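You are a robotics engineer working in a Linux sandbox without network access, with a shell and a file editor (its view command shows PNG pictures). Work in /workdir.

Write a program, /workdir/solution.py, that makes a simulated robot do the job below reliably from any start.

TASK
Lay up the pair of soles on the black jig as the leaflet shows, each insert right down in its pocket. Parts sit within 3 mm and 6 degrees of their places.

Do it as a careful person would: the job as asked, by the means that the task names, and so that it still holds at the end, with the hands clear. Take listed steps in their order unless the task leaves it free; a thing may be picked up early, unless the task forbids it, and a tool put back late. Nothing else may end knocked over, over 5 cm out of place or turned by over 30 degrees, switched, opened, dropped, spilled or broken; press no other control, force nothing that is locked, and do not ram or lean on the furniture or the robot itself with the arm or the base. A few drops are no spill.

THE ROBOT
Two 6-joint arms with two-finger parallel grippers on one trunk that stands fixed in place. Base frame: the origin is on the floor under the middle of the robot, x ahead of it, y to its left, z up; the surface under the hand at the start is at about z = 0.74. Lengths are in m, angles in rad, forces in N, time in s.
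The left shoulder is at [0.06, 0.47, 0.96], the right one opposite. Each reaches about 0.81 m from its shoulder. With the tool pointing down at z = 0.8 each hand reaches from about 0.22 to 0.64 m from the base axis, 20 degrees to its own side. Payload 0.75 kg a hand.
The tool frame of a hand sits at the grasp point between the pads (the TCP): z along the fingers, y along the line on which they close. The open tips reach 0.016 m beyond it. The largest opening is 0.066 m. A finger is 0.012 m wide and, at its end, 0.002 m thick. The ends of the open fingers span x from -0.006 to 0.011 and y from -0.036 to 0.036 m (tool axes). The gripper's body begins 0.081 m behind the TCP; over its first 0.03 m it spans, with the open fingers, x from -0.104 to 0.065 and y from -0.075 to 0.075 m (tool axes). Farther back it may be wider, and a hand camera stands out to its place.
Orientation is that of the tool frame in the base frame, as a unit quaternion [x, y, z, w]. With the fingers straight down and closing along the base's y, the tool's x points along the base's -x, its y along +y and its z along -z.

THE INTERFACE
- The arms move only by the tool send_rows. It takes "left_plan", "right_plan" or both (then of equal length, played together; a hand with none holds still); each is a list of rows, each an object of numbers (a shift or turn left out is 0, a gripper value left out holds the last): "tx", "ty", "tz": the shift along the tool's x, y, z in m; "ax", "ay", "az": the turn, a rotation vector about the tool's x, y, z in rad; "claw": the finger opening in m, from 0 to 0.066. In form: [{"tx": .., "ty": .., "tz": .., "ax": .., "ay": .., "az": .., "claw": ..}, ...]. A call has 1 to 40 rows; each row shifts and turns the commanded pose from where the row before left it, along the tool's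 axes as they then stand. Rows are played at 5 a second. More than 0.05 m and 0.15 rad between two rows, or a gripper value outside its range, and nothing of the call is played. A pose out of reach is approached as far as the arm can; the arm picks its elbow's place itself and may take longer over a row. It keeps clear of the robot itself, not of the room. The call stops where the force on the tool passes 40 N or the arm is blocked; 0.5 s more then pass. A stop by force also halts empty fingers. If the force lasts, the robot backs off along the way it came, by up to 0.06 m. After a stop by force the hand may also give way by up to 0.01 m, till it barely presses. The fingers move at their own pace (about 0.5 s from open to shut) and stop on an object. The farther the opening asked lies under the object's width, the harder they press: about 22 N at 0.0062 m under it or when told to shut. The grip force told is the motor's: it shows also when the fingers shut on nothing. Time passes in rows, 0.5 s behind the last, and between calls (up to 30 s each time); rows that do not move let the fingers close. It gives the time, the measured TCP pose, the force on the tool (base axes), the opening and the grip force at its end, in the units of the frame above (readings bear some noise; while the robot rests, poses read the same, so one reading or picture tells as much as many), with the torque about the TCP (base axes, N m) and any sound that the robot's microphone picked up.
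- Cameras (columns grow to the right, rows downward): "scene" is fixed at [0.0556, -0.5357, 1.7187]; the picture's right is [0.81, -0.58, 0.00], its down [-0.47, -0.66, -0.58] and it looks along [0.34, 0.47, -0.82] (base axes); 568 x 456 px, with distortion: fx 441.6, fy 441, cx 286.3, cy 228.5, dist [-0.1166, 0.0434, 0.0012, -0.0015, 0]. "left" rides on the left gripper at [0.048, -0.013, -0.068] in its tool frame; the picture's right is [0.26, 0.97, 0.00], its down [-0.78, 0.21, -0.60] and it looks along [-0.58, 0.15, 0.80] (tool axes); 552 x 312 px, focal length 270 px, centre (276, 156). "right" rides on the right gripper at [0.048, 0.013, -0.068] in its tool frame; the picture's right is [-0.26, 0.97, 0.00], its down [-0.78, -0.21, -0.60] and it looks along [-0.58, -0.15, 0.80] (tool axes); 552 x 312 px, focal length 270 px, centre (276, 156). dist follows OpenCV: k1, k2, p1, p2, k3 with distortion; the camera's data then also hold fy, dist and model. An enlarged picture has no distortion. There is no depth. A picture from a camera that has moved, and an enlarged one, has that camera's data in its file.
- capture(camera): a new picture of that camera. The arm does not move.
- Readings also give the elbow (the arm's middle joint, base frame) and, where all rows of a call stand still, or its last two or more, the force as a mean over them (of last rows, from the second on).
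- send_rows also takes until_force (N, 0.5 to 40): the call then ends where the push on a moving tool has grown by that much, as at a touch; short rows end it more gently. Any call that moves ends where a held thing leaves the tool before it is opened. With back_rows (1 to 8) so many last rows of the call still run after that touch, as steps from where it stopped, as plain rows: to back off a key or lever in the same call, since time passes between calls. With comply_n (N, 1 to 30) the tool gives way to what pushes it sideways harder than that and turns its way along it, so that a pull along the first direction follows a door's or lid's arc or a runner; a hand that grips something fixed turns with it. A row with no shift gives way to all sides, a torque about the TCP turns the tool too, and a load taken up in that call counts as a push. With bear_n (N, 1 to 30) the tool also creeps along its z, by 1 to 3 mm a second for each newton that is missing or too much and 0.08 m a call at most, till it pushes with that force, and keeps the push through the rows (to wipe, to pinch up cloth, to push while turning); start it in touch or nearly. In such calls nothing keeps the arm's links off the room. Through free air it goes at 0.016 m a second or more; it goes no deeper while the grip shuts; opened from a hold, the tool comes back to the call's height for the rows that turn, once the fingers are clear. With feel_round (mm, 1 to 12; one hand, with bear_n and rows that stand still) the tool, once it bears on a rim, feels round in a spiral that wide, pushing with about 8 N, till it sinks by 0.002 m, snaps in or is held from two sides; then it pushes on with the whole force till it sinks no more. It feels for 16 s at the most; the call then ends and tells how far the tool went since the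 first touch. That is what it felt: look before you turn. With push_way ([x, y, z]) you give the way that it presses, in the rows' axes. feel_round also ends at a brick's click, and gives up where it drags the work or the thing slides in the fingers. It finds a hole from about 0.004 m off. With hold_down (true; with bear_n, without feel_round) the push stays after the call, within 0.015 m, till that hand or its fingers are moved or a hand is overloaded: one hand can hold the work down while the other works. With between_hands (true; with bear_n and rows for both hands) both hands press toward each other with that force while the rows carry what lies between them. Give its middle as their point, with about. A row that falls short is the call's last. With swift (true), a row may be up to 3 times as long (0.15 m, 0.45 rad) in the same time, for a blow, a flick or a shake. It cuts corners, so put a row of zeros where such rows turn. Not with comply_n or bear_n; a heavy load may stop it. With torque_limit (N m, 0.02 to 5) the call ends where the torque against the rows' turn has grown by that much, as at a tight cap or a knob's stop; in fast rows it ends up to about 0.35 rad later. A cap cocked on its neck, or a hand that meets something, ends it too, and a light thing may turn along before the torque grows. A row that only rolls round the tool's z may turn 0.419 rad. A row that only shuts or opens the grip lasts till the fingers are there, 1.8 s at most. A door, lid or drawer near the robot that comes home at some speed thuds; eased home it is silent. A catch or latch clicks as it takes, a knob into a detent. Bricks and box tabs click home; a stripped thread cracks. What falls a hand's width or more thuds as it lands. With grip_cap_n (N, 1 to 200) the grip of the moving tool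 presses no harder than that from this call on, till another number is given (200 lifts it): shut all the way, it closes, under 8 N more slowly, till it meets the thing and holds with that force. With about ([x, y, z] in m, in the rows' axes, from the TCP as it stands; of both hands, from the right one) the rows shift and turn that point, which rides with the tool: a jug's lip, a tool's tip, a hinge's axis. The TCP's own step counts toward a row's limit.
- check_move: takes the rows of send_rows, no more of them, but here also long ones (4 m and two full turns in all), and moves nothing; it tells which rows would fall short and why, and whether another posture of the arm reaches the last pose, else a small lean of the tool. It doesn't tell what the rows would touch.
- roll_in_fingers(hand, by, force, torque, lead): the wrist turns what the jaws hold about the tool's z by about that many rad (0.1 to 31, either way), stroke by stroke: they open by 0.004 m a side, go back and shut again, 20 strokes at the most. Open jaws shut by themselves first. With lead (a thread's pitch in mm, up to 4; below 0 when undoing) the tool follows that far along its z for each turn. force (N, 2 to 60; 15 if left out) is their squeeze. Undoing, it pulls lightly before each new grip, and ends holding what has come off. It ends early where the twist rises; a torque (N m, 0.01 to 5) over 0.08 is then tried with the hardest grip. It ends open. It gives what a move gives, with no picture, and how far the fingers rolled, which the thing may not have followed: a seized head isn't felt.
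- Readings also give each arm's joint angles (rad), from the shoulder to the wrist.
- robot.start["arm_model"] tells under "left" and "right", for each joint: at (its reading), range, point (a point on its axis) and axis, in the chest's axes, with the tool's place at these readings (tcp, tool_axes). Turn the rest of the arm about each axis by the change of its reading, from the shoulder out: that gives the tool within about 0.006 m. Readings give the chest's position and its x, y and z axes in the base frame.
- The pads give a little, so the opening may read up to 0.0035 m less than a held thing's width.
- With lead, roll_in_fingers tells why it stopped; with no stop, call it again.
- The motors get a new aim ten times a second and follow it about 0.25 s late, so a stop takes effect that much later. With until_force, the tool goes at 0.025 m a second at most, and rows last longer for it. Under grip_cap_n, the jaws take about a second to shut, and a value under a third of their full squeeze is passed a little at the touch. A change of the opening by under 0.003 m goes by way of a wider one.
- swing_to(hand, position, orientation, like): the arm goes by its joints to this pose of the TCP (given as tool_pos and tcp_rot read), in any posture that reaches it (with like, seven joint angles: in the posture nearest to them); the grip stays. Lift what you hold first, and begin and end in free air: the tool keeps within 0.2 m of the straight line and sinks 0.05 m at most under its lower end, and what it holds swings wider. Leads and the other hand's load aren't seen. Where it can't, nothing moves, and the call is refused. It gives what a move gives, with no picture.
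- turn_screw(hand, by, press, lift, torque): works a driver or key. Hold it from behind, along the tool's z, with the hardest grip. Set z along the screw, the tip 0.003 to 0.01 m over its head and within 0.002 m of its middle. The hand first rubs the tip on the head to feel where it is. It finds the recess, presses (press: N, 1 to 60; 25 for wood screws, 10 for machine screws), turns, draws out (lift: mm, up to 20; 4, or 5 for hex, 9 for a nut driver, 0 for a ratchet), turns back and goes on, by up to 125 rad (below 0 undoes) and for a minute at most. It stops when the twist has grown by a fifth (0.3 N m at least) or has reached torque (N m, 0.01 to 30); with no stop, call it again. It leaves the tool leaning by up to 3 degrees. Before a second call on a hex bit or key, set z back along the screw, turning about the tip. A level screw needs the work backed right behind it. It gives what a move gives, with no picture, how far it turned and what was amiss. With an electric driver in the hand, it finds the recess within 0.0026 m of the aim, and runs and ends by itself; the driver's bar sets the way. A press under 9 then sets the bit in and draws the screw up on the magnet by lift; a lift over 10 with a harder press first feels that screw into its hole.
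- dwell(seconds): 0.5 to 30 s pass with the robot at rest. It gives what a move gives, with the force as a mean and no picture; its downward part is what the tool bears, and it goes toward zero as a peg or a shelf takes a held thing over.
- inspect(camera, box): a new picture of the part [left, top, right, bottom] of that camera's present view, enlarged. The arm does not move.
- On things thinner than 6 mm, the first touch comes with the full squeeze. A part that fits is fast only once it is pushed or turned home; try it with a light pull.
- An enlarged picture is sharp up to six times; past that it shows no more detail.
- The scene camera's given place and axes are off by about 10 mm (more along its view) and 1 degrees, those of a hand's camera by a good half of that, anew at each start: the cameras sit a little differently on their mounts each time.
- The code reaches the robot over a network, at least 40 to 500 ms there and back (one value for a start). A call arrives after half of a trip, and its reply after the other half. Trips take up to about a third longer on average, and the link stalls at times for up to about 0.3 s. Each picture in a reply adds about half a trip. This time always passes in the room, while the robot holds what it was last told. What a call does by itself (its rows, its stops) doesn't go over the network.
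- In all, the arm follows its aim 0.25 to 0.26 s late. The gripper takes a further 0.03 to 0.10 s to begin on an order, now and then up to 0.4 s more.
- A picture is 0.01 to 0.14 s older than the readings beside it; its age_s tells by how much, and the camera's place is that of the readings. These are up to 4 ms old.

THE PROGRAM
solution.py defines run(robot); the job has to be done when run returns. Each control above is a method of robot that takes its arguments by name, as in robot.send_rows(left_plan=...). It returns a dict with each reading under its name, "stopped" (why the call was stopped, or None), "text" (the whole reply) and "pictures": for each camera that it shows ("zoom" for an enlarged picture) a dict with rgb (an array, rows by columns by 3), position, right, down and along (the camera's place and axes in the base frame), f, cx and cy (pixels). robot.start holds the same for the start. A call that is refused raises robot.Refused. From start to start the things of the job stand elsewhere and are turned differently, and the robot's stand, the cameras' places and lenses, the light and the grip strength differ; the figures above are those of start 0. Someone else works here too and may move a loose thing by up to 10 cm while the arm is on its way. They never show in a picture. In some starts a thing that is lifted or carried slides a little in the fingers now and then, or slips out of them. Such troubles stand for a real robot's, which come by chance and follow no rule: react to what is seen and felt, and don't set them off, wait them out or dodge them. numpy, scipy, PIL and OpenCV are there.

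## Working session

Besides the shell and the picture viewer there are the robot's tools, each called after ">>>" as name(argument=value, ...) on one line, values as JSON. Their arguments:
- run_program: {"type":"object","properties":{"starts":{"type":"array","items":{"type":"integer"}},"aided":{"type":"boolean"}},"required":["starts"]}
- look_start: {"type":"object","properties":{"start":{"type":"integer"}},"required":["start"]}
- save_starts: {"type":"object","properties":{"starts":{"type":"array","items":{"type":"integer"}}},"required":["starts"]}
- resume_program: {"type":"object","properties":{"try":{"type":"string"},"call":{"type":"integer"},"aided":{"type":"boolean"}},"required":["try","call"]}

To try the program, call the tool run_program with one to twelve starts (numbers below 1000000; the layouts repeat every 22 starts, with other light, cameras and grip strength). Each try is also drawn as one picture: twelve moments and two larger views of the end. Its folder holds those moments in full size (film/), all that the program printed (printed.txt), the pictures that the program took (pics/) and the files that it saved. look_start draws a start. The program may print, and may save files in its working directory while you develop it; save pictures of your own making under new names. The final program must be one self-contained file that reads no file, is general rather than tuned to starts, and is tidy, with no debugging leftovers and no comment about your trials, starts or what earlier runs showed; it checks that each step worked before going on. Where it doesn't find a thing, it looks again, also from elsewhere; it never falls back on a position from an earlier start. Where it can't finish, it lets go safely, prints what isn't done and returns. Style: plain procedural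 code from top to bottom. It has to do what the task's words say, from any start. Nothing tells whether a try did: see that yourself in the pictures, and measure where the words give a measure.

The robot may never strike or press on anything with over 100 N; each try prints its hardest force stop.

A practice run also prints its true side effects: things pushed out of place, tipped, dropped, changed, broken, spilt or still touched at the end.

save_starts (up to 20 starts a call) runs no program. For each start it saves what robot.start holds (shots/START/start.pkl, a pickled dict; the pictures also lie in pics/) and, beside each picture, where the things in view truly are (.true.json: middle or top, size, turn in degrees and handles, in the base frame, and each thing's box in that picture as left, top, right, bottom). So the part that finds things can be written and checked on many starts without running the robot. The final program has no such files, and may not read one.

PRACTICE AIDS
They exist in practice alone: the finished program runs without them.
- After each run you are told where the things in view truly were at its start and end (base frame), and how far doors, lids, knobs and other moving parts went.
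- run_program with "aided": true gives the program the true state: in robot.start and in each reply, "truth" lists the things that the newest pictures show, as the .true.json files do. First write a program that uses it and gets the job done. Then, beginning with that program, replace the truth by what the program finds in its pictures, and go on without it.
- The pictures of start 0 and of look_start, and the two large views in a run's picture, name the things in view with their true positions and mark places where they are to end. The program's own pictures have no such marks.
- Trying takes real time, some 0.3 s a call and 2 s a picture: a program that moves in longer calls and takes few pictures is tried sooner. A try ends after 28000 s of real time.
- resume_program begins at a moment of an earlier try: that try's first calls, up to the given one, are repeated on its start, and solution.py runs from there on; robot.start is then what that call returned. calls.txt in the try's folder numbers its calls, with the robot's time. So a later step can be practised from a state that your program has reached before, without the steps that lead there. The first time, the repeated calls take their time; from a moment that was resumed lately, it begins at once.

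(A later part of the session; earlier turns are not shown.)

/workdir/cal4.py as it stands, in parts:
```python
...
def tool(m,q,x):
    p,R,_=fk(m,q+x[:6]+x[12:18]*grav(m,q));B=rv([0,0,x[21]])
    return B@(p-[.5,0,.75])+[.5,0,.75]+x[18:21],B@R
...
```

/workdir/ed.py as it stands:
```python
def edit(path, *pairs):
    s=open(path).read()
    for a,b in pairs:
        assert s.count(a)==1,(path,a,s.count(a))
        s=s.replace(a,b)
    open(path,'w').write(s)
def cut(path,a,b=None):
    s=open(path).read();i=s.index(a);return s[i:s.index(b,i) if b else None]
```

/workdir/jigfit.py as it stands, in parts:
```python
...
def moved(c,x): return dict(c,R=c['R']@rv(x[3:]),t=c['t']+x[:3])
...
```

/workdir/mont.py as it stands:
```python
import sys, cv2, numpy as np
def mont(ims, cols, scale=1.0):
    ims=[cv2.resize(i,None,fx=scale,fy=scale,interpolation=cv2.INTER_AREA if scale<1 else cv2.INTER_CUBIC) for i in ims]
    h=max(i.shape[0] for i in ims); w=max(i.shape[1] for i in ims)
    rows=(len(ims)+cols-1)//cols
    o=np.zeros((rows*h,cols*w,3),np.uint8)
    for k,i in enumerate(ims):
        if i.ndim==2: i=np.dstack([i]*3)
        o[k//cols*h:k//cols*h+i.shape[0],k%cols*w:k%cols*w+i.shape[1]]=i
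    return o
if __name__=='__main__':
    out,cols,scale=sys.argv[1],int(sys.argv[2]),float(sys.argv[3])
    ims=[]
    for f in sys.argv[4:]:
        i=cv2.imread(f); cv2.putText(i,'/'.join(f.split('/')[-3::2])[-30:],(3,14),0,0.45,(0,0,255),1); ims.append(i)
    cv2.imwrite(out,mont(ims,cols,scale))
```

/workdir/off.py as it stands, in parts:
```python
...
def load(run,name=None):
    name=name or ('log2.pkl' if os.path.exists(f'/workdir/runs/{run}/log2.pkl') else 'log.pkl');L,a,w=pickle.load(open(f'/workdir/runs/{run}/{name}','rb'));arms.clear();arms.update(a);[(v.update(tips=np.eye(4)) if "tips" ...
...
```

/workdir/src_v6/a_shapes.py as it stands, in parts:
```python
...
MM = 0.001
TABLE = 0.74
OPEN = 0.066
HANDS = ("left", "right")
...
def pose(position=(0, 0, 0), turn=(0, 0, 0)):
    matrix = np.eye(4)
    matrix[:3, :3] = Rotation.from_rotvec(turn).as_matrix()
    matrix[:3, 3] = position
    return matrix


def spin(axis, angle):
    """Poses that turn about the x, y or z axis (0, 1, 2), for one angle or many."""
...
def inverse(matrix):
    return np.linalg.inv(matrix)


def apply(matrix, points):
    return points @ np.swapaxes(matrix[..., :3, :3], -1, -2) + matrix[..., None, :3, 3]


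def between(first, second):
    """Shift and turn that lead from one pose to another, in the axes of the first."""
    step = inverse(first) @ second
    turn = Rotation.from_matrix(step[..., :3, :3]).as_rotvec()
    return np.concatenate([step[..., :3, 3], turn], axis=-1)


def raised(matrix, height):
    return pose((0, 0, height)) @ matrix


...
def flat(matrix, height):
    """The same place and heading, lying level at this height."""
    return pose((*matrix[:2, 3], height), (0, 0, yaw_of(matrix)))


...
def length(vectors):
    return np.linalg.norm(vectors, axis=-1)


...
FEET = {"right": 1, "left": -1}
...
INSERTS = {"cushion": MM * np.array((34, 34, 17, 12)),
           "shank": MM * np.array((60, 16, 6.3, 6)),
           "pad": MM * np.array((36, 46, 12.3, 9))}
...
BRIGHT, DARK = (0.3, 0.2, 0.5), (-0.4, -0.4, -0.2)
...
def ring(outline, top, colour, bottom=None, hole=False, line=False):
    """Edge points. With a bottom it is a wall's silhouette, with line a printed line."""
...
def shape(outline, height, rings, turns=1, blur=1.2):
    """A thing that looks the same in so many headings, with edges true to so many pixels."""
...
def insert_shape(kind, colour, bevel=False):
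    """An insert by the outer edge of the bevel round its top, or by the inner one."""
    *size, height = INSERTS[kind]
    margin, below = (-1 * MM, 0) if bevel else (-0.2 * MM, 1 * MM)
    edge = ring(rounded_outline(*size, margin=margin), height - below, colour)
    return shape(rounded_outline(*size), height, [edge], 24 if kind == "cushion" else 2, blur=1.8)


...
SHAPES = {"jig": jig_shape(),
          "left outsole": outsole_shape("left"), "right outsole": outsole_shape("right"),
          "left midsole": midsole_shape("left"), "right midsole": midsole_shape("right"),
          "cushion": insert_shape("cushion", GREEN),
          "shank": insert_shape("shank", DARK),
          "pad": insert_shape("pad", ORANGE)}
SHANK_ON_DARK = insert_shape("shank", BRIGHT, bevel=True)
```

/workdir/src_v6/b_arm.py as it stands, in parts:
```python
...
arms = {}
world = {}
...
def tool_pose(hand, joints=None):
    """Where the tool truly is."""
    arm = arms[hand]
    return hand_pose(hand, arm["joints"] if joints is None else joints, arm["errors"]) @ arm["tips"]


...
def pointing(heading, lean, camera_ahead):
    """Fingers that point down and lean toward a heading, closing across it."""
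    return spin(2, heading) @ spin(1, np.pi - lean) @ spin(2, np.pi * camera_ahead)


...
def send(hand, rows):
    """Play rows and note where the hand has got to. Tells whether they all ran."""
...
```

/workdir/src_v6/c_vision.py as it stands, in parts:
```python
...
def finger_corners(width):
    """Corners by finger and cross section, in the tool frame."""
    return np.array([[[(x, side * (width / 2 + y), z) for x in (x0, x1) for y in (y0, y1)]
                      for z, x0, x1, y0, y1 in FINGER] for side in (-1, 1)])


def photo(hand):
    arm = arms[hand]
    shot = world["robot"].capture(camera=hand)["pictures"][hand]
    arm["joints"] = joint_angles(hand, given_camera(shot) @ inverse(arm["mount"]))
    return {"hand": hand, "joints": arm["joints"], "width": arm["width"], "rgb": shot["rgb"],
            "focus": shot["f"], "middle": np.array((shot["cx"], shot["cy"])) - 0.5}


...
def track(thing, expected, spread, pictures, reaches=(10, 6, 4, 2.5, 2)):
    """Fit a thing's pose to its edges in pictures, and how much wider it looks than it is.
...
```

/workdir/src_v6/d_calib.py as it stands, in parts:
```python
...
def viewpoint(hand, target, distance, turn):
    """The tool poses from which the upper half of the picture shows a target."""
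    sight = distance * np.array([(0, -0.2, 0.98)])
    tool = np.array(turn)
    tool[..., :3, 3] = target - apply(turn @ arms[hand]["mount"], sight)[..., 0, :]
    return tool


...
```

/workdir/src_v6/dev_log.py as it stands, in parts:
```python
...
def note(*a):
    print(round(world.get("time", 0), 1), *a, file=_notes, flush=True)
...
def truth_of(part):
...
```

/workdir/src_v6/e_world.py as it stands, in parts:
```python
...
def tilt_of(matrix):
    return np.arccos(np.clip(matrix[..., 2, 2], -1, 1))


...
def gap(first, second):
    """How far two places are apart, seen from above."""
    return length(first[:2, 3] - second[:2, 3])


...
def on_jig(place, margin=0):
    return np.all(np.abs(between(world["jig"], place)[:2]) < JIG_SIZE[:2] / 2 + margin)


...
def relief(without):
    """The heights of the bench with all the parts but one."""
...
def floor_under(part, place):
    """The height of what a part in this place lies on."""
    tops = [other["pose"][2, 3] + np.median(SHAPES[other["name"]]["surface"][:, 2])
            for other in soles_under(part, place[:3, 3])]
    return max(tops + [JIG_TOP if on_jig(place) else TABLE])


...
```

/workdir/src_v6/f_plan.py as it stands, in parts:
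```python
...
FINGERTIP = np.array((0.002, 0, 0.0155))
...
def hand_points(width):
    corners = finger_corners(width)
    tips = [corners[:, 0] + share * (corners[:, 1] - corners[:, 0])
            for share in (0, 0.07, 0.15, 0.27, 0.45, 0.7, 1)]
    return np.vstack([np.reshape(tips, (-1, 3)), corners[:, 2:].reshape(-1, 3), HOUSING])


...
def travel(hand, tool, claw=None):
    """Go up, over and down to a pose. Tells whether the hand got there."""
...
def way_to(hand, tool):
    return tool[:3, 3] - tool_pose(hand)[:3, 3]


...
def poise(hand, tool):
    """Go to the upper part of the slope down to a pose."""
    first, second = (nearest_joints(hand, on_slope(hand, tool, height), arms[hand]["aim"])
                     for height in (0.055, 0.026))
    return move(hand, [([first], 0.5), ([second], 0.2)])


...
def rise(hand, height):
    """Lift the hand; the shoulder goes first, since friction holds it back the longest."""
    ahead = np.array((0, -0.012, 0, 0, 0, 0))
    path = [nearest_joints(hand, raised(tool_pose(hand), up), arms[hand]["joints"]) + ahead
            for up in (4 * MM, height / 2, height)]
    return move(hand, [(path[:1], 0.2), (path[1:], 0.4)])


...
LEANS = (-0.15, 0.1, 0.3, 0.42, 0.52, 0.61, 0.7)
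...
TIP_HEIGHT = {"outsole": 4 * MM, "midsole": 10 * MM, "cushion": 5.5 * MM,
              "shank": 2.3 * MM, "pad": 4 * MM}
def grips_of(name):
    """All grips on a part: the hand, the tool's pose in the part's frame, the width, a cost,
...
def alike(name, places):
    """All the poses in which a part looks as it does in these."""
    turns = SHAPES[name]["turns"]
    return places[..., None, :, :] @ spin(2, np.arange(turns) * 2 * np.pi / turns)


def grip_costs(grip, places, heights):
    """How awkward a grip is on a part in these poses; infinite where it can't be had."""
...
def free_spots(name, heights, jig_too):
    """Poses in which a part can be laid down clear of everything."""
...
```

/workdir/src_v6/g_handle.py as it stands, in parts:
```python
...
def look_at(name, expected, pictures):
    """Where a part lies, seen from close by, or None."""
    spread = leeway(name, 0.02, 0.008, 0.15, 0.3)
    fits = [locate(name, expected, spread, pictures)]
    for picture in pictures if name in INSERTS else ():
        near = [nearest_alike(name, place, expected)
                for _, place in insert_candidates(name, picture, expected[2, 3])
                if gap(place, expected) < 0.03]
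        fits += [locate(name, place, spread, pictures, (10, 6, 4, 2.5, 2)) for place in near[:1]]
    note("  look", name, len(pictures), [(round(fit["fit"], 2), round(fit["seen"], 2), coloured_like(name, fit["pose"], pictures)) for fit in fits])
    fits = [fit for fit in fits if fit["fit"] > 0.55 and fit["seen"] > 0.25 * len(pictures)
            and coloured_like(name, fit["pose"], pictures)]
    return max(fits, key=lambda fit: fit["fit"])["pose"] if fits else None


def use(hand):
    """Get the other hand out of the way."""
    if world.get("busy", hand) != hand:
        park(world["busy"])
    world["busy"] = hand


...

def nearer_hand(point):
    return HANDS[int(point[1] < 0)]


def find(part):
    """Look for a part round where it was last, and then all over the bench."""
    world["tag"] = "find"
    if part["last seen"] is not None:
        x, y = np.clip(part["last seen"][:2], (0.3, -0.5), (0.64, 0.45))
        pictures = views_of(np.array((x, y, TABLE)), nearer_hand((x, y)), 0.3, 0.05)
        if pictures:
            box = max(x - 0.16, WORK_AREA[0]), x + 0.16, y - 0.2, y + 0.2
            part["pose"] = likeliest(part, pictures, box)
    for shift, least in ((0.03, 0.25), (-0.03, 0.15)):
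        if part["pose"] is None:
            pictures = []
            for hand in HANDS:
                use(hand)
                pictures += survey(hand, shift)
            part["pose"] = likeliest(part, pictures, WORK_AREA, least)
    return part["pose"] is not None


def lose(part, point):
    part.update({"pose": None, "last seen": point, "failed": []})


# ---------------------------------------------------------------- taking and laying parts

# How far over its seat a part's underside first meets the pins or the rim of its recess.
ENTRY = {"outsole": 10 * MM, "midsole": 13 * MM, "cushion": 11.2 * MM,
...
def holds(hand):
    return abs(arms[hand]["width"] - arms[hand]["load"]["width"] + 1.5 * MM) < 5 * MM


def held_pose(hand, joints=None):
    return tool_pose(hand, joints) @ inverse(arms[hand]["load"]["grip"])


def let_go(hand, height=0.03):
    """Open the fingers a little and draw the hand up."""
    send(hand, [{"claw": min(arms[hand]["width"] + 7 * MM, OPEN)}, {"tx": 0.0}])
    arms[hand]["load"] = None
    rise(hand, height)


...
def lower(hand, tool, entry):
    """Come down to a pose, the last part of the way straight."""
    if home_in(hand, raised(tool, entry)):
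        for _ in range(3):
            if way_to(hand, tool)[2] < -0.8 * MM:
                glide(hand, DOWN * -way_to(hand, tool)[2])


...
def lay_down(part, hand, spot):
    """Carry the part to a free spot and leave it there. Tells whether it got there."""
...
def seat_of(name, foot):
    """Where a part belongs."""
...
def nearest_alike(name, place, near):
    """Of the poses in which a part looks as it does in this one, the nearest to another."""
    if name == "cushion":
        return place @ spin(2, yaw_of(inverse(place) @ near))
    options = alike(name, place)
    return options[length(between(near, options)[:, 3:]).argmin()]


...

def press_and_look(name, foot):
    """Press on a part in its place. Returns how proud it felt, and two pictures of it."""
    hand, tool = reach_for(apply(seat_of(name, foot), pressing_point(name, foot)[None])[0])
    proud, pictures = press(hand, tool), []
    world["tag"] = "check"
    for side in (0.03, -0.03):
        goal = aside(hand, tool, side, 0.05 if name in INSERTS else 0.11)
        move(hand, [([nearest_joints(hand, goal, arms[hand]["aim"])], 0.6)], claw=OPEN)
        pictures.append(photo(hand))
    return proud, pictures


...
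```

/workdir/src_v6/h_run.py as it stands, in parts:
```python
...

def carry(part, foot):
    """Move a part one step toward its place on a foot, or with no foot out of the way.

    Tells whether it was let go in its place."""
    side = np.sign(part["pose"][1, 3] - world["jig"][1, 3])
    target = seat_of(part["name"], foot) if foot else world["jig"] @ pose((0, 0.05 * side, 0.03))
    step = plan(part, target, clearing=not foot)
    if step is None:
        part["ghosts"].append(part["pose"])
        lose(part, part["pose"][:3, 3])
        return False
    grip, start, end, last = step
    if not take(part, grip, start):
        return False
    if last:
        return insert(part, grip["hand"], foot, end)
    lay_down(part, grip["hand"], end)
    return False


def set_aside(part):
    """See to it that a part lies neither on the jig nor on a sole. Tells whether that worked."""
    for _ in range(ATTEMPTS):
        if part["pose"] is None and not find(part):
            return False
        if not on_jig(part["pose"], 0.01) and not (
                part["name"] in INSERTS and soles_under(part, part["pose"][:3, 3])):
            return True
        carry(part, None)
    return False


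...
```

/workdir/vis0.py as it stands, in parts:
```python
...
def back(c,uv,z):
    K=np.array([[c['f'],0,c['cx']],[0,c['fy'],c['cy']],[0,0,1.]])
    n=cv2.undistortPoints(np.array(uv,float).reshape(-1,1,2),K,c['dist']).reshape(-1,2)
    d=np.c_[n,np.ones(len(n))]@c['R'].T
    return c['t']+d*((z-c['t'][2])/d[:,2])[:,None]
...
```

```bash
cd /workdir && sed -n '/choosing grips/,$p' src/f_plan.py && sed -n '1,300p' src/g_handle.py | sed -n '/^def take/,/^def base_of/p' && sed -n '/^def insert/,/^# ---/p;/^def seat_sole/,/^def seat_insert/p' src/g_handle.py && grep -h "gripped" runs/02[234]_*/notes.txt | sed 's/[][]/ /g' | awk '{d=sqrt($3*$3+$4*$4); b=int(d*2)/2; h[b]++} END{for(k in h) print k,h[k]}' | sort -n
```

```text
# ---------------------------------------------------------------- choosing grips

LEANS = (-0.15, 0.1, 0.3, 0.42, 0.52, 0.61, 0.7)
# How high above a part's underside the fingertips take it.
TIP_HEIGHT = {"outsole": 4 * MM, "midsole": 10 * MM, "cushion": 5.5 * MM,
              "shank": 2.3 * MM, "pad": 4 * MM}


def grips_of(name):
    """All grips on a part: the hand, the tool's pose in the part's frame, the width, a cost,
    and a further cost of setting the part into its place with that grip."""
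    kind = kind_of(name)
    if kind == "cushion":
        pinches = [((0, 0), 0, 0, 0)]
    elif kind == "shank":
        pinches = [((x * MM, 0), 0, abs(x) / 10, 0) for x in (0, -7, 7, -15, 15)]
        pinches.append(((0, 0), np.pi / 2, 3, np.inf))
    elif kind == "pad":
        pinches = [((0, 0), np.radians(angle), cost, 8 * cost) for angle, cost in (
            (0, 0), (90, 0), (28, 0.6), (152, 0.6), (45, 1), (135, 1), (60, 1.2), (120, 1.2))]
    else:
        side = FEET[name.split()[0]]
        waist = (-31.8 * MM, -7.8 * MM * side)
        pinches = [(waist, turn - 0.037 * side, 0, 0) for turn in (0, np.pi)]
    grips = []
    for (middle, heading, cost, slack), lean, hand in itertools.product(pinches, LEANS, HANDS):
        tool = pointing(heading, lean, True)
        tool[:3, 3] = (*middle, TIP_HEIGHT[kind] + 3.5 * MM * abs(lean)) - tool[:3, :3] @ FINGERTIP
        outline = (SHAPES[name]["outline"] - middle) @ spin(2, heading)[:2, :2]
        width = np.ptp(outline[np.abs(outline[:, 0]) < 5 * MM, 1])
        grips.append({"hand": hand, "tool": tool, "width": width, "hold": (hand, middle, heading),
                      "cost": cost + 2.5 * (lean - 0.42) ** 2 + 3 * max(lean - 0.55, 0),
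                      "slack": slack})
    return grips


def opening(grip):
    return min(grip["width"] + 10 * MM, OPEN)


def alike(name, places):
    """All the poses in which a part looks as it does in these."""
    turns = SHAPES[name]["turns"]
    return places[..., None, :, :] @ spin(2, np.arange(turns) * 2 * np.pi / turns)


def grip_costs(grip, places, heights):
    """How awkward a grip is on a part in these poses; infinite where it can't be had."""
    hand, tools = grip["hand"], places.reshape(-1, 4, 4) @ grip["tool"]
    joints = joints_for(hand, np.array([tools, raised(tools, 0.07)]), exact=False)
    room = np.minimum(joints - LOWEST, HIGHEST - joints).min(axis=0)
    costs = np.sum(np.maximum(1 - room / (0.1, 0.1, 0.3, 0.2, 0.3, 0.15), 0) ** 2, axis=1) * 3
    costs[room.min(axis=1) < 0] = np.inf
    if heights is not None:
        possible = np.isfinite(costs)
        points = apply(tools[possible], hand_points(opening(grip)))
        margins = np.where(np.arange(points.shape[1]) < 56, 0.5 * MM, 6 * MM)
        overlap = (heights[cells(points)] + margins - points[..., 2]).max(axis=1, initial=0)
        costs[possible] += np.minimum(overlap, 0.012) / MM * 1.5
    return costs.reshape(places.shape[:-2])


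def free_spots(name, heights, jig_too):
    """Poses in which a part can be laid down clear of everything."""
    thing, small = SHAPES[name], name in INSERTS
    yaws = np.arange(0, 2 * np.pi / thing["turns"] - 0.01, np.pi / 12)
    outline = thing["outline"][::2]
    margin = 18 * MM if small else 7 * MM
    grown = outline + margin * normals(outline)
    grown = np.c_[grown, np.zeros(len(grown))]
    points = np.vstack([grown * share for share in (1, 0.8, 0.6, 0.4, 0.15)])
    spots = []
    for level, box, step in [(TABLE, (0.29, 0.63, -0.5, 0.45), 0.02 if small else 0.03)] + [
            (JIG_TOP, jig_box(), 0.02 if small else 0.01)] * jig_too:
        bearing = np.abs(heights - level) < MM
        clear = ndimage.binary_erosion(heights < level + MM, iterations=2)
        for x, y in itertools.product(np.arange(*box[:2], step), np.arange(*box[2:], step)):
            if bearing[cells(np.array((x, y)))]:
                places = pose((x, y, level)) @ spin(2, yaws)
                under = cells(apply(places, points))
                borne = bearing[under].mean(axis=1) > 0.85
                spots.extend(places[borne & clear[under].all(axis=1)])
    return np.reshape(spots, (-1, 4, 4))


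def plan(part, target, clearing=False):
    """The next carry toward a target: grip, where it takes the part and where it leaves it.

    Where no grip serves at both ends, the part is laid down on the way and taken anew."""
    name, grips = part["name"], grips_of(part["name"])
    heights = np.maximum(relief(part), world["clutter"])
    wider = ndimage.maximum_filter(heights, 3)
    starts, ends = alike(name, part["pose"]), alike(name, target)
    taking = np.array([grip_costs(grip, starts, wider) for grip in grips])
    for failed, start in part["failed"]:
        same = [(grip["hold"] == failed["hold"]) * (1 + np.allclose(grip["tool"], failed["tool"]))
                for grip in grips]
        taking += np.outer(same, length(between(start, starts)[:, 3:]) < 0.5)
    leaving = np.array([grip_costs(grip, ends, None) + grip["cost"] for grip in grips])
    leaving += [[grip["slack"]] for grip in grips]
    to_go = leaving.min(axis=1)
    totals = taking.min(axis=1) + to_go + (np.inf if clearing else 0)
    best = totals.argmin()
    end = ends[leaving[best].argmin()], True
    if totals[best] > 4:
        places = free_spots(name, heights, jig_too=not clearing)
        spots = alike(name, places)
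        at_spots = np.array([grip_costs(grip, spots, wider) + grip["cost"] / 2 for grip in grips])
        there = at_spots.min(axis=2)
        detour = 4 + 3 * (length(places[:, :2, 3] - part["pose"][:2, 3])
                          + length(places[:, :2, 3] - target[:2, 3]))
        for _ in range(2):
            onward = (there + to_go[:, None]).min(axis=0)
            by_spot = there + np.minimum(onward, 20 if clearing else np.inf) + detour
            to_go = np.minimum(to_go, by_spot.min(axis=1, initial=np.inf))
        by_spot += taking.min(axis=1)[:, None]
        if by_spot.min(initial=np.inf) < totals[best]:
            best, spot = np.unravel_index(by_spot.argmin(), by_spot.shape)
            totals[best], end = by_spot.min(), (spots[spot, at_spots[best, spot].argmin()], False)
    note("plan", name, grips[best]["hand"], f"cost {totals[best]:.1f} take {taking[best].min():.1f} lean {np.arccos(-grips[best]['tool'][2, 2]):.2f}", end[1], end[0][:3, 3], round(yaw_of(end[0]), 2))
    if np.isfinite(totals[best]):
        return grips[best], starts[taking[best].argmin()], *end


def take(part, grip, place):
    """Look at a part, grip it and lift it. Tells whether the hand holds it."""
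    name, hand, arm = part["name"], grip["hand"], arms[grip["hand"]]
    use(hand)
    part["failed"].append((grip, place))
    if not travel(hand, aside(hand, place @ grip["tool"], 0.04, 0.085), OPEN):
        return False
    world["tag"] = "take far"
    pictures = [photo(hand)]
    seen = look_at(name, place, pictures)
    if seen is not None:
        entry = SHAPES[name]["height"].mean() - TIP_HEIGHT[kind_of(name)] + 1 * MM
        poise(hand, raised(pose((*(seen - place)[:2, 3], 0)) @ place @ grip["tool"], entry))
        world["tag"] = "take near"
        pictures.append(photo(hand))
        seen = look_at(name, seen, pictures)
    if seen is None:
        part["ghosts"].append(place)
        lose(part, place[:3, 3])
        return False
    note("    seen", between(place, seen) * 1000, f"z {seen[2,3]:.4f}")
    part["pose"] = seen = flat(seen, seen[2, 3]) if tilt_of(seen) < 0.06 else seen
    moved = between(place, seen)
    if length(moved[:3]) > 0.012 or length(moved[3:]) > 0.15:
        note("  moved", moved * 1000)
        part["failed"].pop()
        return False

    tool, heights = seen @ grip["tool"], relief(part)
    if grip_costs(grip, seen, heights) > HEMMED_IN:
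        note("  hemmed in", grip_costs(grip, seen, heights))
        return False
    tips = apply(tool, finger_corners(opening(grip))[:, 0]).reshape(-1, 3)
    tool = raised(tool, np.clip(np.max(heights[cells(tips)] - tips[:, 2]), 0, entry - 2 * MM))
    send(hand, [{"claw": float(opening(grip))}])
    lower(hand, tool, entry)
    miss = way_to(hand, tool)
    if length(miss[:2]) > 5 * MM or miss[2] < -2 * MM:
        note("  blocked", miss * 1000)
        rise(hand, 0.04)
        return False
    send(hand, [{"claw": 0.0}, {"tx": 0.0}])
    arm["load"] = {"name": name, "grip": inverse(seen) @ tool_pose(hand), "width": grip["width"]}
    note("  gripped", -miss * 1000, -way_to(hand, tool) * 1000, f"width {arm['width']*1000:.1f} of {grip['width']*1000:.1f}")
    if holds(hand):
        rise(hand, 0.03)
    if not holds(hand):
        note("  NOT HELD", arm["width"])
        let_go(hand)
        return False
    part["failed"] = []
    return True


def weigh_grip(hand):
    """Take a picture and measure in it how the part sits in the fingers."""
    picture, load = photo(hand), arms[hand]["load"]
    expected = held_pose(hand)
    fit = locate(load["name"], expected, leeway(load["name"], 0.005, 0.001, 0.06, 0.1), [picture])
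    note("  held", f"fit {fit['fit']:.2f} seen {fit['seen']:.2f}", between(expected, fit["pose"]) * 1000)
    if fit["fit"] > 0.5:
        load["grip"] = inverse(fit["pose"]) @ tool_pose(hand)
    return dict(picture, covers=[(SHAPES[load["name"]], held_pose(hand))])


def lay_down(part, hand, spot):
    """Carry the part to a free spot and leave it there. Tells whether it got there."""
    load = arms[hand]["load"]
    travel(hand, raised(spot, 0.045) @ load["grip"])
    if dropped(part, hand):
        return False
    world["tag"] = "lay"
    weigh_grip(hand)
    if poise(hand, raised(spot, 2 * MM) @ load["grip"]):
        home_in(hand, raised(spot, 2 * MM) @ load["grip"])
    for _ in range(2):
        height = held_pose(hand)[2, 3] - spot[2, 3]
        if height > 1 * MM and holds(hand):
            glide(hand, DOWN * (min(height, 6 * MM) + 1 * MM))
    if dropped(part, hand):
        return False
    note("  laid", between(spot, held_pose(hand)) * 1000)
    part["pose"] = flat(held_pose(hand), spot[2, 3])
    let_go(hand)
    return True


def base_of(name, foot):
def insert(part, hand, foot, seat):
    """Carry the part over its seat, line it up by sight, lower it in and let go.

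    Tells whether it was let go there. If the seat is not as it should be, the part goes back."""
    name, kind, load = part["name"], kind_of(part["name"]), arms[hand]["load"]
    world["tag"] = "insert"
    travel(hand, aside(hand, seat @ load["grip"], 0.04 if name in INSERTS else 0.08, 0.07))
    if dropped(part, hand):
        return False
    pictures = [weigh_grip(hand)]
    for tolerance in MM * np.array((0.7, 0.8, 0.9, 1.1, 1.4, np.inf)):
        poise(hand, raised(seat, ENTRY[kind]) @ load["grip"])
        if dropped(part, hand):
            return False
        pictures = [pictures[0], weigh_grip(hand)]
        if not sight_base(name, foot, pictures):
            lay_down(part, hand, part["pose"])
            return False
        seat = nearest_alike(name, seat_of(name, foot), seat)
        home_in(hand, raised(seat, ENTRY[kind]) @ load["grip"])
        note("  over", between(seat, held_pose(hand)) * 1000)
        if length(between(seat, held_pose(hand))[:2]) < tolerance:
            break
        rise(hand, 0.02)
    depth = max(LEDGE[kind] - tips_height(load["grip"], arms[hand]["width"]), 0)
    if holds(hand):
        glide(hand, DOWN * (held_pose(hand)[2, 3] - seat[2, 3] - depth + 1.5 * MM), pace=0.1)
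        note("  in", between(seat, held_pose(hand)) * 1000, f"depth {depth*1000:.1f}")
    if dropped(part, hand):
        return False
    part["pose"] = nearest_alike(name, seat_of(name, foot), seat)
    let_go(hand)
    return True


# ---------------------------------------------------------------- seating parts
def seat_sole(part, foot):
    """Press a sole home. Tells whether it lies flat in its place."""
    name = part["name"]
    _, pictures = press_and_look(name, foot)
    seat, rim = seat_of(name, foot), np.c_[SHAPES[name]["outline"], SHAPES[name]["height"]]
    part["pose"] = look_at(name, seat, pictures)
    if part["pose"] is None:
        lose(part, seat[:3, 3])
        return False
    off = apply(part["pose"], rim) - apply(seat, rim)
    note("  CHECK", name, f"side {length(off[:, :2]).max()*1000:.1f} up {off[:, 2].max()*1000:.1f} mean {off[:, 2].mean()*1000:.1f} proud {_*1000:.1f}", truth_of(part))
    if length(off[:, :2]).max() > 6 * MM or off[:, 2].max() > 4 * MM:
        return False
    part["pose"] = track(SHAPES[name], seat, 2 * SETTLED, pictures, (8, 5, 3, 2))["pose"]
    return True


def seat_insert(part, foot):
0 28
0.5 43
1 49
1.5 38
2 18
2.5 8
3 6
3.5 1
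4.5 1
```

```bash
cd /workdir && for d in runs/02[234]_*; do grep -E -A7 "plan pad" $d/notes.txt | grep -E "plan pad|gripped" | awk -v d=$d '/plan/{p=$4" cost "$6" take "$8" lean "$10" "$11" "$12$13$14} /gripped/{print d,p,$(NF-2),$NF}'; done; cat > t46.py <<'EOF'
from off import *
a,w=pickle.load(open('runs/024_start8/state564.pkl','rb'));arms.update(a);world.update(w)
for foot in FEET:
  ends=alike('pad',seat_of('pad',foot))
  r=[(round(float(grip_costs(g,ends,None).min()+g['cost']),1),g['hand'],round(np.degrees(g['hold'][2])),round(float(np.arccos(-g['tool'][2,2])),2)) for g in grips_of('pad')]
  print(foot,seat_of('pad',foot)[:3,3],sorted(r)[:6],[x for x in sorted(r) if x[2] in(0,90)][:4])
EOF
python t46.py
```

```text
runs/022_start1 right cost 0.0 take 0.0 lean 0.42 True [0.5313-0.1009 44.9 46.0
runs/022_start1 right cost 5.5 take 0.0 lean 0.70 True [0.52950.01940.7634] 34.9 36.0
runs/022_start2 right cost 0.0 take 0.0 lean 0.52 True [0.5853-0.1078 44.7 46.0
runs/022_start2 right cost 8.8 take 2.0 lean 0.70 True [0.58420.01250.7634] 47.2 48.8
runs/022_start3 right cost 0.0 take 0.0 lean 0.42 True [0.5871-0.1227 44.5 46.0
runs/022_start3 right cost 6.4 take 0.0 lean 0.70 True [0.5888-0.0019 47.6 48.8
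runs/023_start10 right cost 0.0 take 0.0 lean 0.42 True [0.5224-0.1084 44.8 46.0
runs/023_start10 right cost 0.9 take 0.0 lean 0.70 True [0.52380.01140.7634] 35.0 36.0
runs/023_start10 left cost 0.6 take 0.0 lean 0.70 True [0.52190.01130.7634] 45.1 46.0
runs/023_start4 right cost 0.0 take 0.0 lean 0.42 True [0.5839-0.1152 44.7 46.0
runs/023_start4 right cost 6.2 take 0.0 lean 0.70 True [0.58590.00740.7634] 47.9 48.8
runs/023_start5 right cost 0.0 take 0.0 lean 0.42 True [0.5348-0.111 44.9 46.0
runs/023_start5 right cost 4.4 take 0.0 lean 0.70 True [0.53370.0120.7634] 45.1 46.0
runs/023_start9 right cost 0.0 take 0.0 lean 0.42 True [0.5794-0.1108 44.7 46.0
runs/023_start9 right cost 6.3 take 0.0 lean 0.70 True [0.58110.01010.7634] 47.3 48.8
runs/024_start24 right cost 0.0 take 0.0 lean 0.52 True [0.5844-0.107 44.9 46.0
runs/024_start24 right cost 9.0 take 1.9 lean 0.70 True [0.58430.01330.7634] 47.6 48.8
runs/024_start6 right cost 0.0 take 0.0 lean 0.42 True [0.5323-0.1031 45.1 46.0
runs/024_start6 right cost 5.7 take 0.0 lean 0.61 True [0.53160.01950.7634] 47.4 48.8
runs/024_start8 right cost 0.0 take 0.0 lean 0.52 True [0.585-0.1061 44.7 46.0
runs/024_start8 right cost 9.8 take 3.1 lean 0.70 True [0.58260.01580.7634] 0.0 48.8
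runs/024_start8 right cost 9.4 take 2.7 lean 0.70 True [0.58260.01580.7634] 47.5 48.8
right [ 0.5852 -0.1066  0.7634] [(0.0, 'right', 0, 0.42), (0.0, 'right', 0, 0.52), (0.3, 'right', 0, 0.61), (0.6, 'right', 0, 0.7), (0.7, 'right', 90, 0.61), (0.7, 'right', 90, 0.7)] [(0.0, 'right', 0, 0.42), (0.0, 'right', 0, 0.52), (0.3, 'right', 0, 0.61), (0.6, 'right', 0, 0.7)]
left [0.5826 0.0158 0.7634] [(0.9, 'left', 152, 0.61), (1.4, 'left', 152, 0.7), (1.8, 'left', 120, 0.61), (1.8, 'left', 120, 0.7), (1.9, 'right', 28, 0.7), (2.7, 'left', 152, 0.52)] [(inf, 'left', 0, 0.1), (inf, 'left', 0, 0.15), (inf, 'left', 0, 0.3), (inf, 'left', 0, 0.42)]
```

```bash
cd /workdir && python - <<'EOF'
from ed import *
edit('src/a_shapes.py',('''SHANK_ON_DARK = insert_shape("shank", BRIGHT, bevel=True)
''','''SHANK_ON_DARK = insert_shape("shank", BRIGHT, bevel=True)
SHANK_WITH_WALLS = shape(SHAPES["shank"]["outline"], INSERTS["shank"][3], [
    ring(SHAPES["shank"]["outline"], INSERTS["shank"][3] - 1 * MM, DARK, bottom=1 * MM)])
'''))
f='src/f_plan.py'
edit(f,('''LEANS = (-0.15, 0.1, 0.3, 0.42, 0.52, 0.61, 0.7)
''','''LEANS = {-0.15: 0.8, 0.1: 0.25, 0.3: 0.05, 0.42: 0, 0.52: 0.03, 0.61: 0.3, 0.7: 0.65, 0.77: 4}
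SKEWS = {0: 0, -0.35: 7, 0.35: 7, -0.7: 8, 0.7: 8, -1: 10, 1: 10}
'''),
('''        pinches = [((x * MM, 0), 0, abs(x) / 10, 0) for x in (0, -7, 7, -15, 15)]
        pinches.append(((0, 0), np.pi / 2, 3, np.inf))
''','''        pinches = [((x * MM, 0), 0, abs(x) / 10, 4 * (abs(x) > 15))
                   for x in (0, -7, 7, -15, 15, -20, 20)]
'''),
('''        tool[:3, 3] = (*middle, TIP_HEIGHT[kind] + 3.5 * MM * abs(lean)) - tool[:3, :3] @ FINGERTIP
''','''        tips = apply(pose((*middle, TIP_HEIGHT[kind]), (0, 0, heading)),
                     MM * np.array([(7 * lean - 2, 0, 3.5 * abs(lean))]))[0]
        tool[:3, 3] = tips - tool[:3, :3] @ FINGERTIP
'''),
('''        grips.append({"hand": hand, "tool": tool, "width": width, "hold": (hand, middle, heading),
                      "cost": cost + 2.5 * (lean - 0.42) ** 2 + 3 * max(lean - 0.55, 0),
                      "slack": slack})
    return grips


def opening(grip):
    return min(grip["width"] + 10 * MM, OPEN)
''','''        grips.append({"hand": hand, "tool": tool, "hold": (hand, middle, heading), "width": width,
                      "opening": min(width + 10 * MM, OPEN), "swing": np.eye(4),
                      "cost": cost + LEANS[lean], "slack": slack})
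    return grips


def askew(grip, skew):
    """A grip on a shank that is set on at an angle; the shank swings into line as it shuts."""
    hand, middle, heading = grip["hold"]
    swing = pose((*middle, 0)) @ spin(2, skew) @ inverse(pose((*middle, 0)))
    span = (grip["width"] + 12 * MM * abs(np.sin(skew))) / np.cos(skew)
    if abs(middle[0]) + span / 2 * abs(np.sin(skew)) < 23 * MM:
        return dict(grip, tool=swing @ grip["tool"], hold=(hand, middle, heading + skew),
                    opening=min(span + 10 * MM, OPEN), swing=swing)
'''),
('hand_points(opening(grip))','hand_points(grip["opening"])'),
('''def plan(part, target, clearing=False):''','''def way_to_take(part, grip, heights):
    """The easiest way to get a grip on a part: its cost, the grip as set on, the part's pose."""
    starts, ways = alike(part["name"], part["pose"]), []
    for skew in SKEWS if part["name"] == "shank" else (0,):
        first = askew(grip, skew) if skew else grip
        if first:
            costs = grip_costs(first, starts, heights) + SKEWS[skew]
            for failed, start in part["failed"]:
                if failed["hold"] == first["hold"]:
                    same = length(between(start, starts)[:, 3:]) < 0.5
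                    costs += same * (1 + np.allclose(failed["tool"], first["tool"]))
            ways.append((costs.min(), first, starts[costs.argmin()]))
    return min(ways, key=lambda way: way[0])


def obstacles(part):
    return np.maximum(relief(part), world["clutter"])


def plan(part, target, clearing=False):'''),
(cut(f,'''    name, grips = part["name"], grips_of(part["name"])''','''    leaving = np.array('''),
'''    name, grips, heights = part["name"], grips_of(part["name"]), obstacles(part)
    wider, ends = ndimage.maximum_filter(heights, 3), alike(name, target)
    ways = [way_to_take(part, grip, wider) for grip in grips]
    taking = np.array([way[0] for way in ways])
'''),
('totals = taking.min(axis=1) + to_go','totals = taking + to_go'),
('by_spot += taking.min(axis=1)[:, None]','by_spot += taking[:, None]'),
('''take {taking[best].min():.1f} lean''','''take {taking[best]:.1f} hold {ways[best][1]['hold'][1][0]*1000:.0f} {ways[best][1]['hold'][2]:.2f} lean'''),
('return grips[best], starts[taking[best].argmin()], *end','return *ways[best][1:], *end'),
('''# How high above a part's underside the fingertips take it.''','''# How high above a part's underside the fingertips take it.'''),
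)
edit(f,('LEANS = {','# The leans of the fingers, and the angles at which they may be set on a shank, with their costs.\nLEANS = {'))
g='src/g_handle.py'
edit(g,('''    for picture in pictures if name in INSERTS else ():
        near = [nearest_alike(name, place, expected)
''','''    tilt = inverse(flat(expected, expected[2, 3])) @ expected
    for picture in pictures if name in INSERTS else ():
        near = [nearest_alike(name, place, expected) @ tilt
'''),
('''def nearer_hand(point):
    return HANDS[int(point[1] < 0)]
''','''def nearer_hand(point):
    return HANDS[int(point[1] < 0)]


def propped(part, place):
    """Whether a part in this pose is a shank that doesn't lie flat on its floor."""
    return part["name"] == "shank" and (
        tilt_of(place) > 0.08 or place[2, 3] > floor_under(part, place) + 2.5 * MM)


def gauge_roll(part):
    """Measure how a propped shank leans sideways, in slanting views from either side."""
    place, hand = part["pose"], nearer_hand(part["pose"][:3, 3])
    use(hand)
    world["tag"] = "gauge"
    turns = np.array([pointing(heading, lean, ahead) for heading in np.arange(12) * np.pi / 6
                      for lean in (0.1, 0.3) for ahead in (0, 1)])
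    tools, pictures = viewpoint(hand, place[:3, 3], 0.17, turns), []
    empty = {"hand": hand, "tool": np.eye(4), "opening": OPEN}
    costs = grip_costs(empty, tools, obstacles(None) + 0.02)
    across = (inverse(flat(place, TABLE)) @ tools @ arms[hand]["mount"])[:, 1, 3]
    for side in (-1, 1):
        if travel(hand, tools[np.argmin(costs - side * across / 0.02)], OPEN):
            pictures.append(photo(hand))
    spread = np.array((0.005, 0.005, 0.004, 0.3, 0.15, 0.1, 0.3 * MM))
    fits = [track(thing, place @ spin(0, roll), spread, pictures, (10, 6, 4, 3, 2))
            for thing in (SHANK_WITH_WALLS, SHANK_ON_DARK) for roll in (0, -0.3, 0.3) if pictures]
    note("  gauge", [(round(fit["fit"], 2), np.round(between(flat(place, TABLE), fit["pose"]) * 1000).tolist()) for fit in fits], truth_of(part))
    part["pose"] = max(fits + [{"fit": 0.5, "pose": place}], key=lambda fit: fit["fit"])["pose"]
'''),
('''    """Open the fingers a little and draw the hand up."""
    send(hand, [{"claw": min(arms[hand]["width"] + 7 * MM, OPEN)}, {"tx": 0.0}])
    arms[hand]["load"] = None
''','''    """Open the fingers and draw the hand up. Off a midsole they must clear its outsole too."""
    arm = arms[hand]
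    sole = arm["load"] and arm["load"]["name"] not in INSERTS
    send(hand, [{"claw": OPEN if sole else min(arm["width"] + 7 * MM, OPEN)}, {"tx": 0.0}])
    arm["load"] = None
'''),
('''def take(part, grip, place):''','''def straddle(hand, tool, entry):
    """Bring the open fingers down round a part, anew if they come out beside their place."""
    aim = tool
    for tolerance in MM * np.array((2, 3, 4.5)):
        lower(hand, aim, entry)
        miss = way_to(hand, tool)
        note("  down", -miss * 1000)
        if miss[2] > -2 * MM and length(miss[:2]) < tolerance:
            return True
        rise(hand, 0.03)
        if miss[2] <= -2 * MM:
            break
        aim = pose((*(0.7 * miss[:2]), 0)) @ aim
        poise(hand, raised(aim, entry))
    note("  blocked", miss * 1000)
    return False


def take(part, grip, place):'''),
('''    if length(moved[:3]) > 0.012 or length(moved[3:]) > 0.15:
''','''    if (length(moved[:3]) > 0.012 or length(moved[3:]) > 0.15
            or propped(part, seen) > propped(part, place)):
'''),
('finger_corners(opening(grip))','finger_corners(grip["opening"])'),
(cut(g,'''    send(hand, [{"claw": float(opening(grip))}])''','''    if holds(hand):
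        rise(hand, 0.03)'''),'''    send(hand, [{"claw": float(grip["opening"])}])
    if not straddle(hand, tool, entry):
        return False
    send(hand, [{"claw": 0.0}, {"tx": 0.0}])
    arm["load"] = {"name": name, "width": grip["width"],
                   "grip": inverse(seen @ grip["swing"]) @ tool_pose(hand)}
    note("  gripped", -way_to(hand, tool) * 1000, f"width {arm['width']*1000:.1f} of {grip['width']*1000:.1f}")
'''),
('''def base_of(name, foot):''','''def put_away(part, hand):
    """Lay a held part on a free spot of the table or, for want of one, where it came from."""
    heights = obstacles(part)
    spots = np.array([*free_spots(part["name"], heights, jig_too=False), part["pose"]])
    spots = alike(part["name"], spots).reshape(-1, 4, 4)
    grip = {"hand": hand, "tool": arms[hand]["load"]["grip"], "opening": OPEN}
    costs = grip_costs(grip, spots, heights) + [3 * gap(spot, held_pose(hand))
                                                + 20 * on_jig(spot) for spot in spots]
    lay_down(part, hand, spots[costs.argmin()])


def base_of(name, foot):'''),
('''            lay_down(part, hand, part["pose"])
            return False
        seat =''','''            put_away(part, hand)
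            return False
        seat ='''),
('If the seat is not as it should be, the part goes back."""','If the seat is not as it should be, it is put away."""'),
)
print(cut(g,'def press_and_look','def seat_sole'))
print(cut(g,'def seat_insert'))
print(cut('src/h_run.py','def carry','def set_aside'))
EOF
```

```text
def press_and_look(name, foot):
    """Press on a part in its place. Returns how proud it felt, and two pictures of it."""
    hand, tool = reach_for(apply(seat_of(name, foot), pressing_point(name, foot)[None])[0])
    proud, pictures = press(hand, tool), []
    world["tag"] = "check"
    for side in (0.03, -0.03):
        goal = aside(hand, tool, side, 0.05 if name in INSERTS else 0.11)
        move(hand, [([nearest_joints(hand, goal, arms[hand]["aim"])], 0.6)], claw=OPEN)
        pictures.append(photo(hand))
    return proud, pictures



def seat_insert(part, foot):
    """Press an insert home; where it rides on the rim, push it off that.

    Tells whether it is right down in its pocket."""
    name = part["name"]
    rim = pocket_rim(name, foot, BRIGHT, hole=False)
    for attempt in range(7):
        proud, pictures = press_and_look(name, foot)
        out = overhang(name, foot, pictures)
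        near = np.mean(np.isfinite(out)) > 0.6
        out = ndimage.median_filter(np.nan_to_num(out, nan=-MM), 5, mode="wrap")
        note("  CHECK", name, foot, f"near {near} out {out.max()*1000:.1f} at {SHAPES[name]['outline'][out.argmax()]*1000} mean {out.mean()*1000:.1f} proud {proud*1000:.1f}", truth_of(part))
        empty = proud < -2 * PROUD or not coloured_like(name, seat_of(name, foot), pictures)
        if base_of(name, foot)["astray"] or empty or not near or out.max() > 7 * MM:
            break
        if proud < PROUD * (1 + attempt / 8) and out.max() < 1 * MM:
            return True
        base, worst = base_of(name, foot)["pose"], out.argmax()
        nudge(apply(base, rim["top"])[worst] - DOWN * INSERTS[name][3] / 2,
              base[:3, :3] @ np.cross((0, 0, 1), rim["along"][worst]))
    part["pose"] = look_at(name, part["pose"], pictures)
    if part["pose"] is None:
        lose(part, seat_of(name, foot)[:3, 3])
    return False



def carry(part, foot):
    """Move a part one step toward its place on a foot, or with no foot out of the way.

    Tells whether it was let go in its place."""
    side = np.sign(part["pose"][1, 3] - world["jig"][1, 3])
    target = seat_of(part["name"], foot) if foot else world["jig"] @ pose((0, 0.05 * side, 0.03))
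    step = plan(part, target, clearing=not foot)
    if step is None:
        part["ghosts"].append(part["pose"])
        lose(part, part["pose"][:3, 3])
        return False
    grip, start, end, last = step
    if not take(part, grip, start):
        return False
    if last:
        return insert(part, grip["hand"], foot, end)
    lay_down(part, grip["hand"], end)
    return False
```

```bash
cd /workdir && ls && wc -l src/*.py && cat mk.sh && cat final.py && cat ed.py
```

```text
__pycache__
cal2.py
cal4.py
dev
ed.py
final.py
final_solution.py
jigfit.py
kin.py
mk.sh
mont.py
off.py
old
pics
runs
shape.py
shots
solution.py
src
src_v1
src_v2
src_v3
src_v4
src_v5
src_v6
start0
t.py
t10.py
t11.py
t12.py
t13.py
t14.py
t15.py
t16.py
t17.py
t18.py
t19.py
t2.py
t20.py
t21.py
t22.py
t23.py
t24.py
t25.py
t26.py
t27.py
t28.py
t29.py
t3.py
t30.py
t31.py
t32.py
t33.py
t34.py
t4.py
t40.py
t41.py
t42.py
t43.py
t44.py
t45.py
t46.py
t5.py
t6.py
t7.py
t8.py
t9.py
tmp
vis0.py
   217 src/a_shapes.py
   152 src/b_arm.py
   177 src/c_vision.py
   123 src/d_calib.py
    41 src/dev_log.py
   255 src/e_world.py
   288 src/f_plan.py
   476 src/g_handle.py
   152 src/h_run.py
    40 src/x1.py
    22 src/x10.py
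    40 src/x2.py
    59 src/x3.py
    50 src/x4.py
     8 src/x5.py
    58 src/x6.py
    31 src/x7.py
     7 src/x8.py
    21 src/x9.py
  2217 total
#!/bin/bash
cd /workdir/src; cat $(ls [a-c]_*.py) dev_log.py $(ls [d-h]_*.py | grep -v dev_) "$@" > ../solution.py; python -m py_compile ../solution.py && wc -l ../solution.py
import re,glob
src=''.join(open(f).read() for f in sorted(glob.glob('/workdir/src/[a-h]_*.py')) if 'dev_' not in f)
lines=[l for l in src.split('\n') if not re.match(r'\s*(note\(|checkpoint\(|world\["tag"\] =)',l)]
out='\n'.join(lines).rstrip()+'\n'
open('/workdir/final_solution.py','w').write(out)
compile(out,'final','exec');print(len(lines),'lines')
for i,l in enumerate(out.split('\n'),1):
    if len(l)>100: print(i,len(l),l)
def edit(path, *pairs):
    s=open(path).read()
    for a,b in pairs:
        assert s.count(a)==1,(path,a,s.count(a))
        s=s.replace(a,b)
    open(path,'w').write(s)
def cut(path,a,b=None):
    s=open(path).read();i=s.index(a);return s[i:s.index(b,i) if b else None]
```

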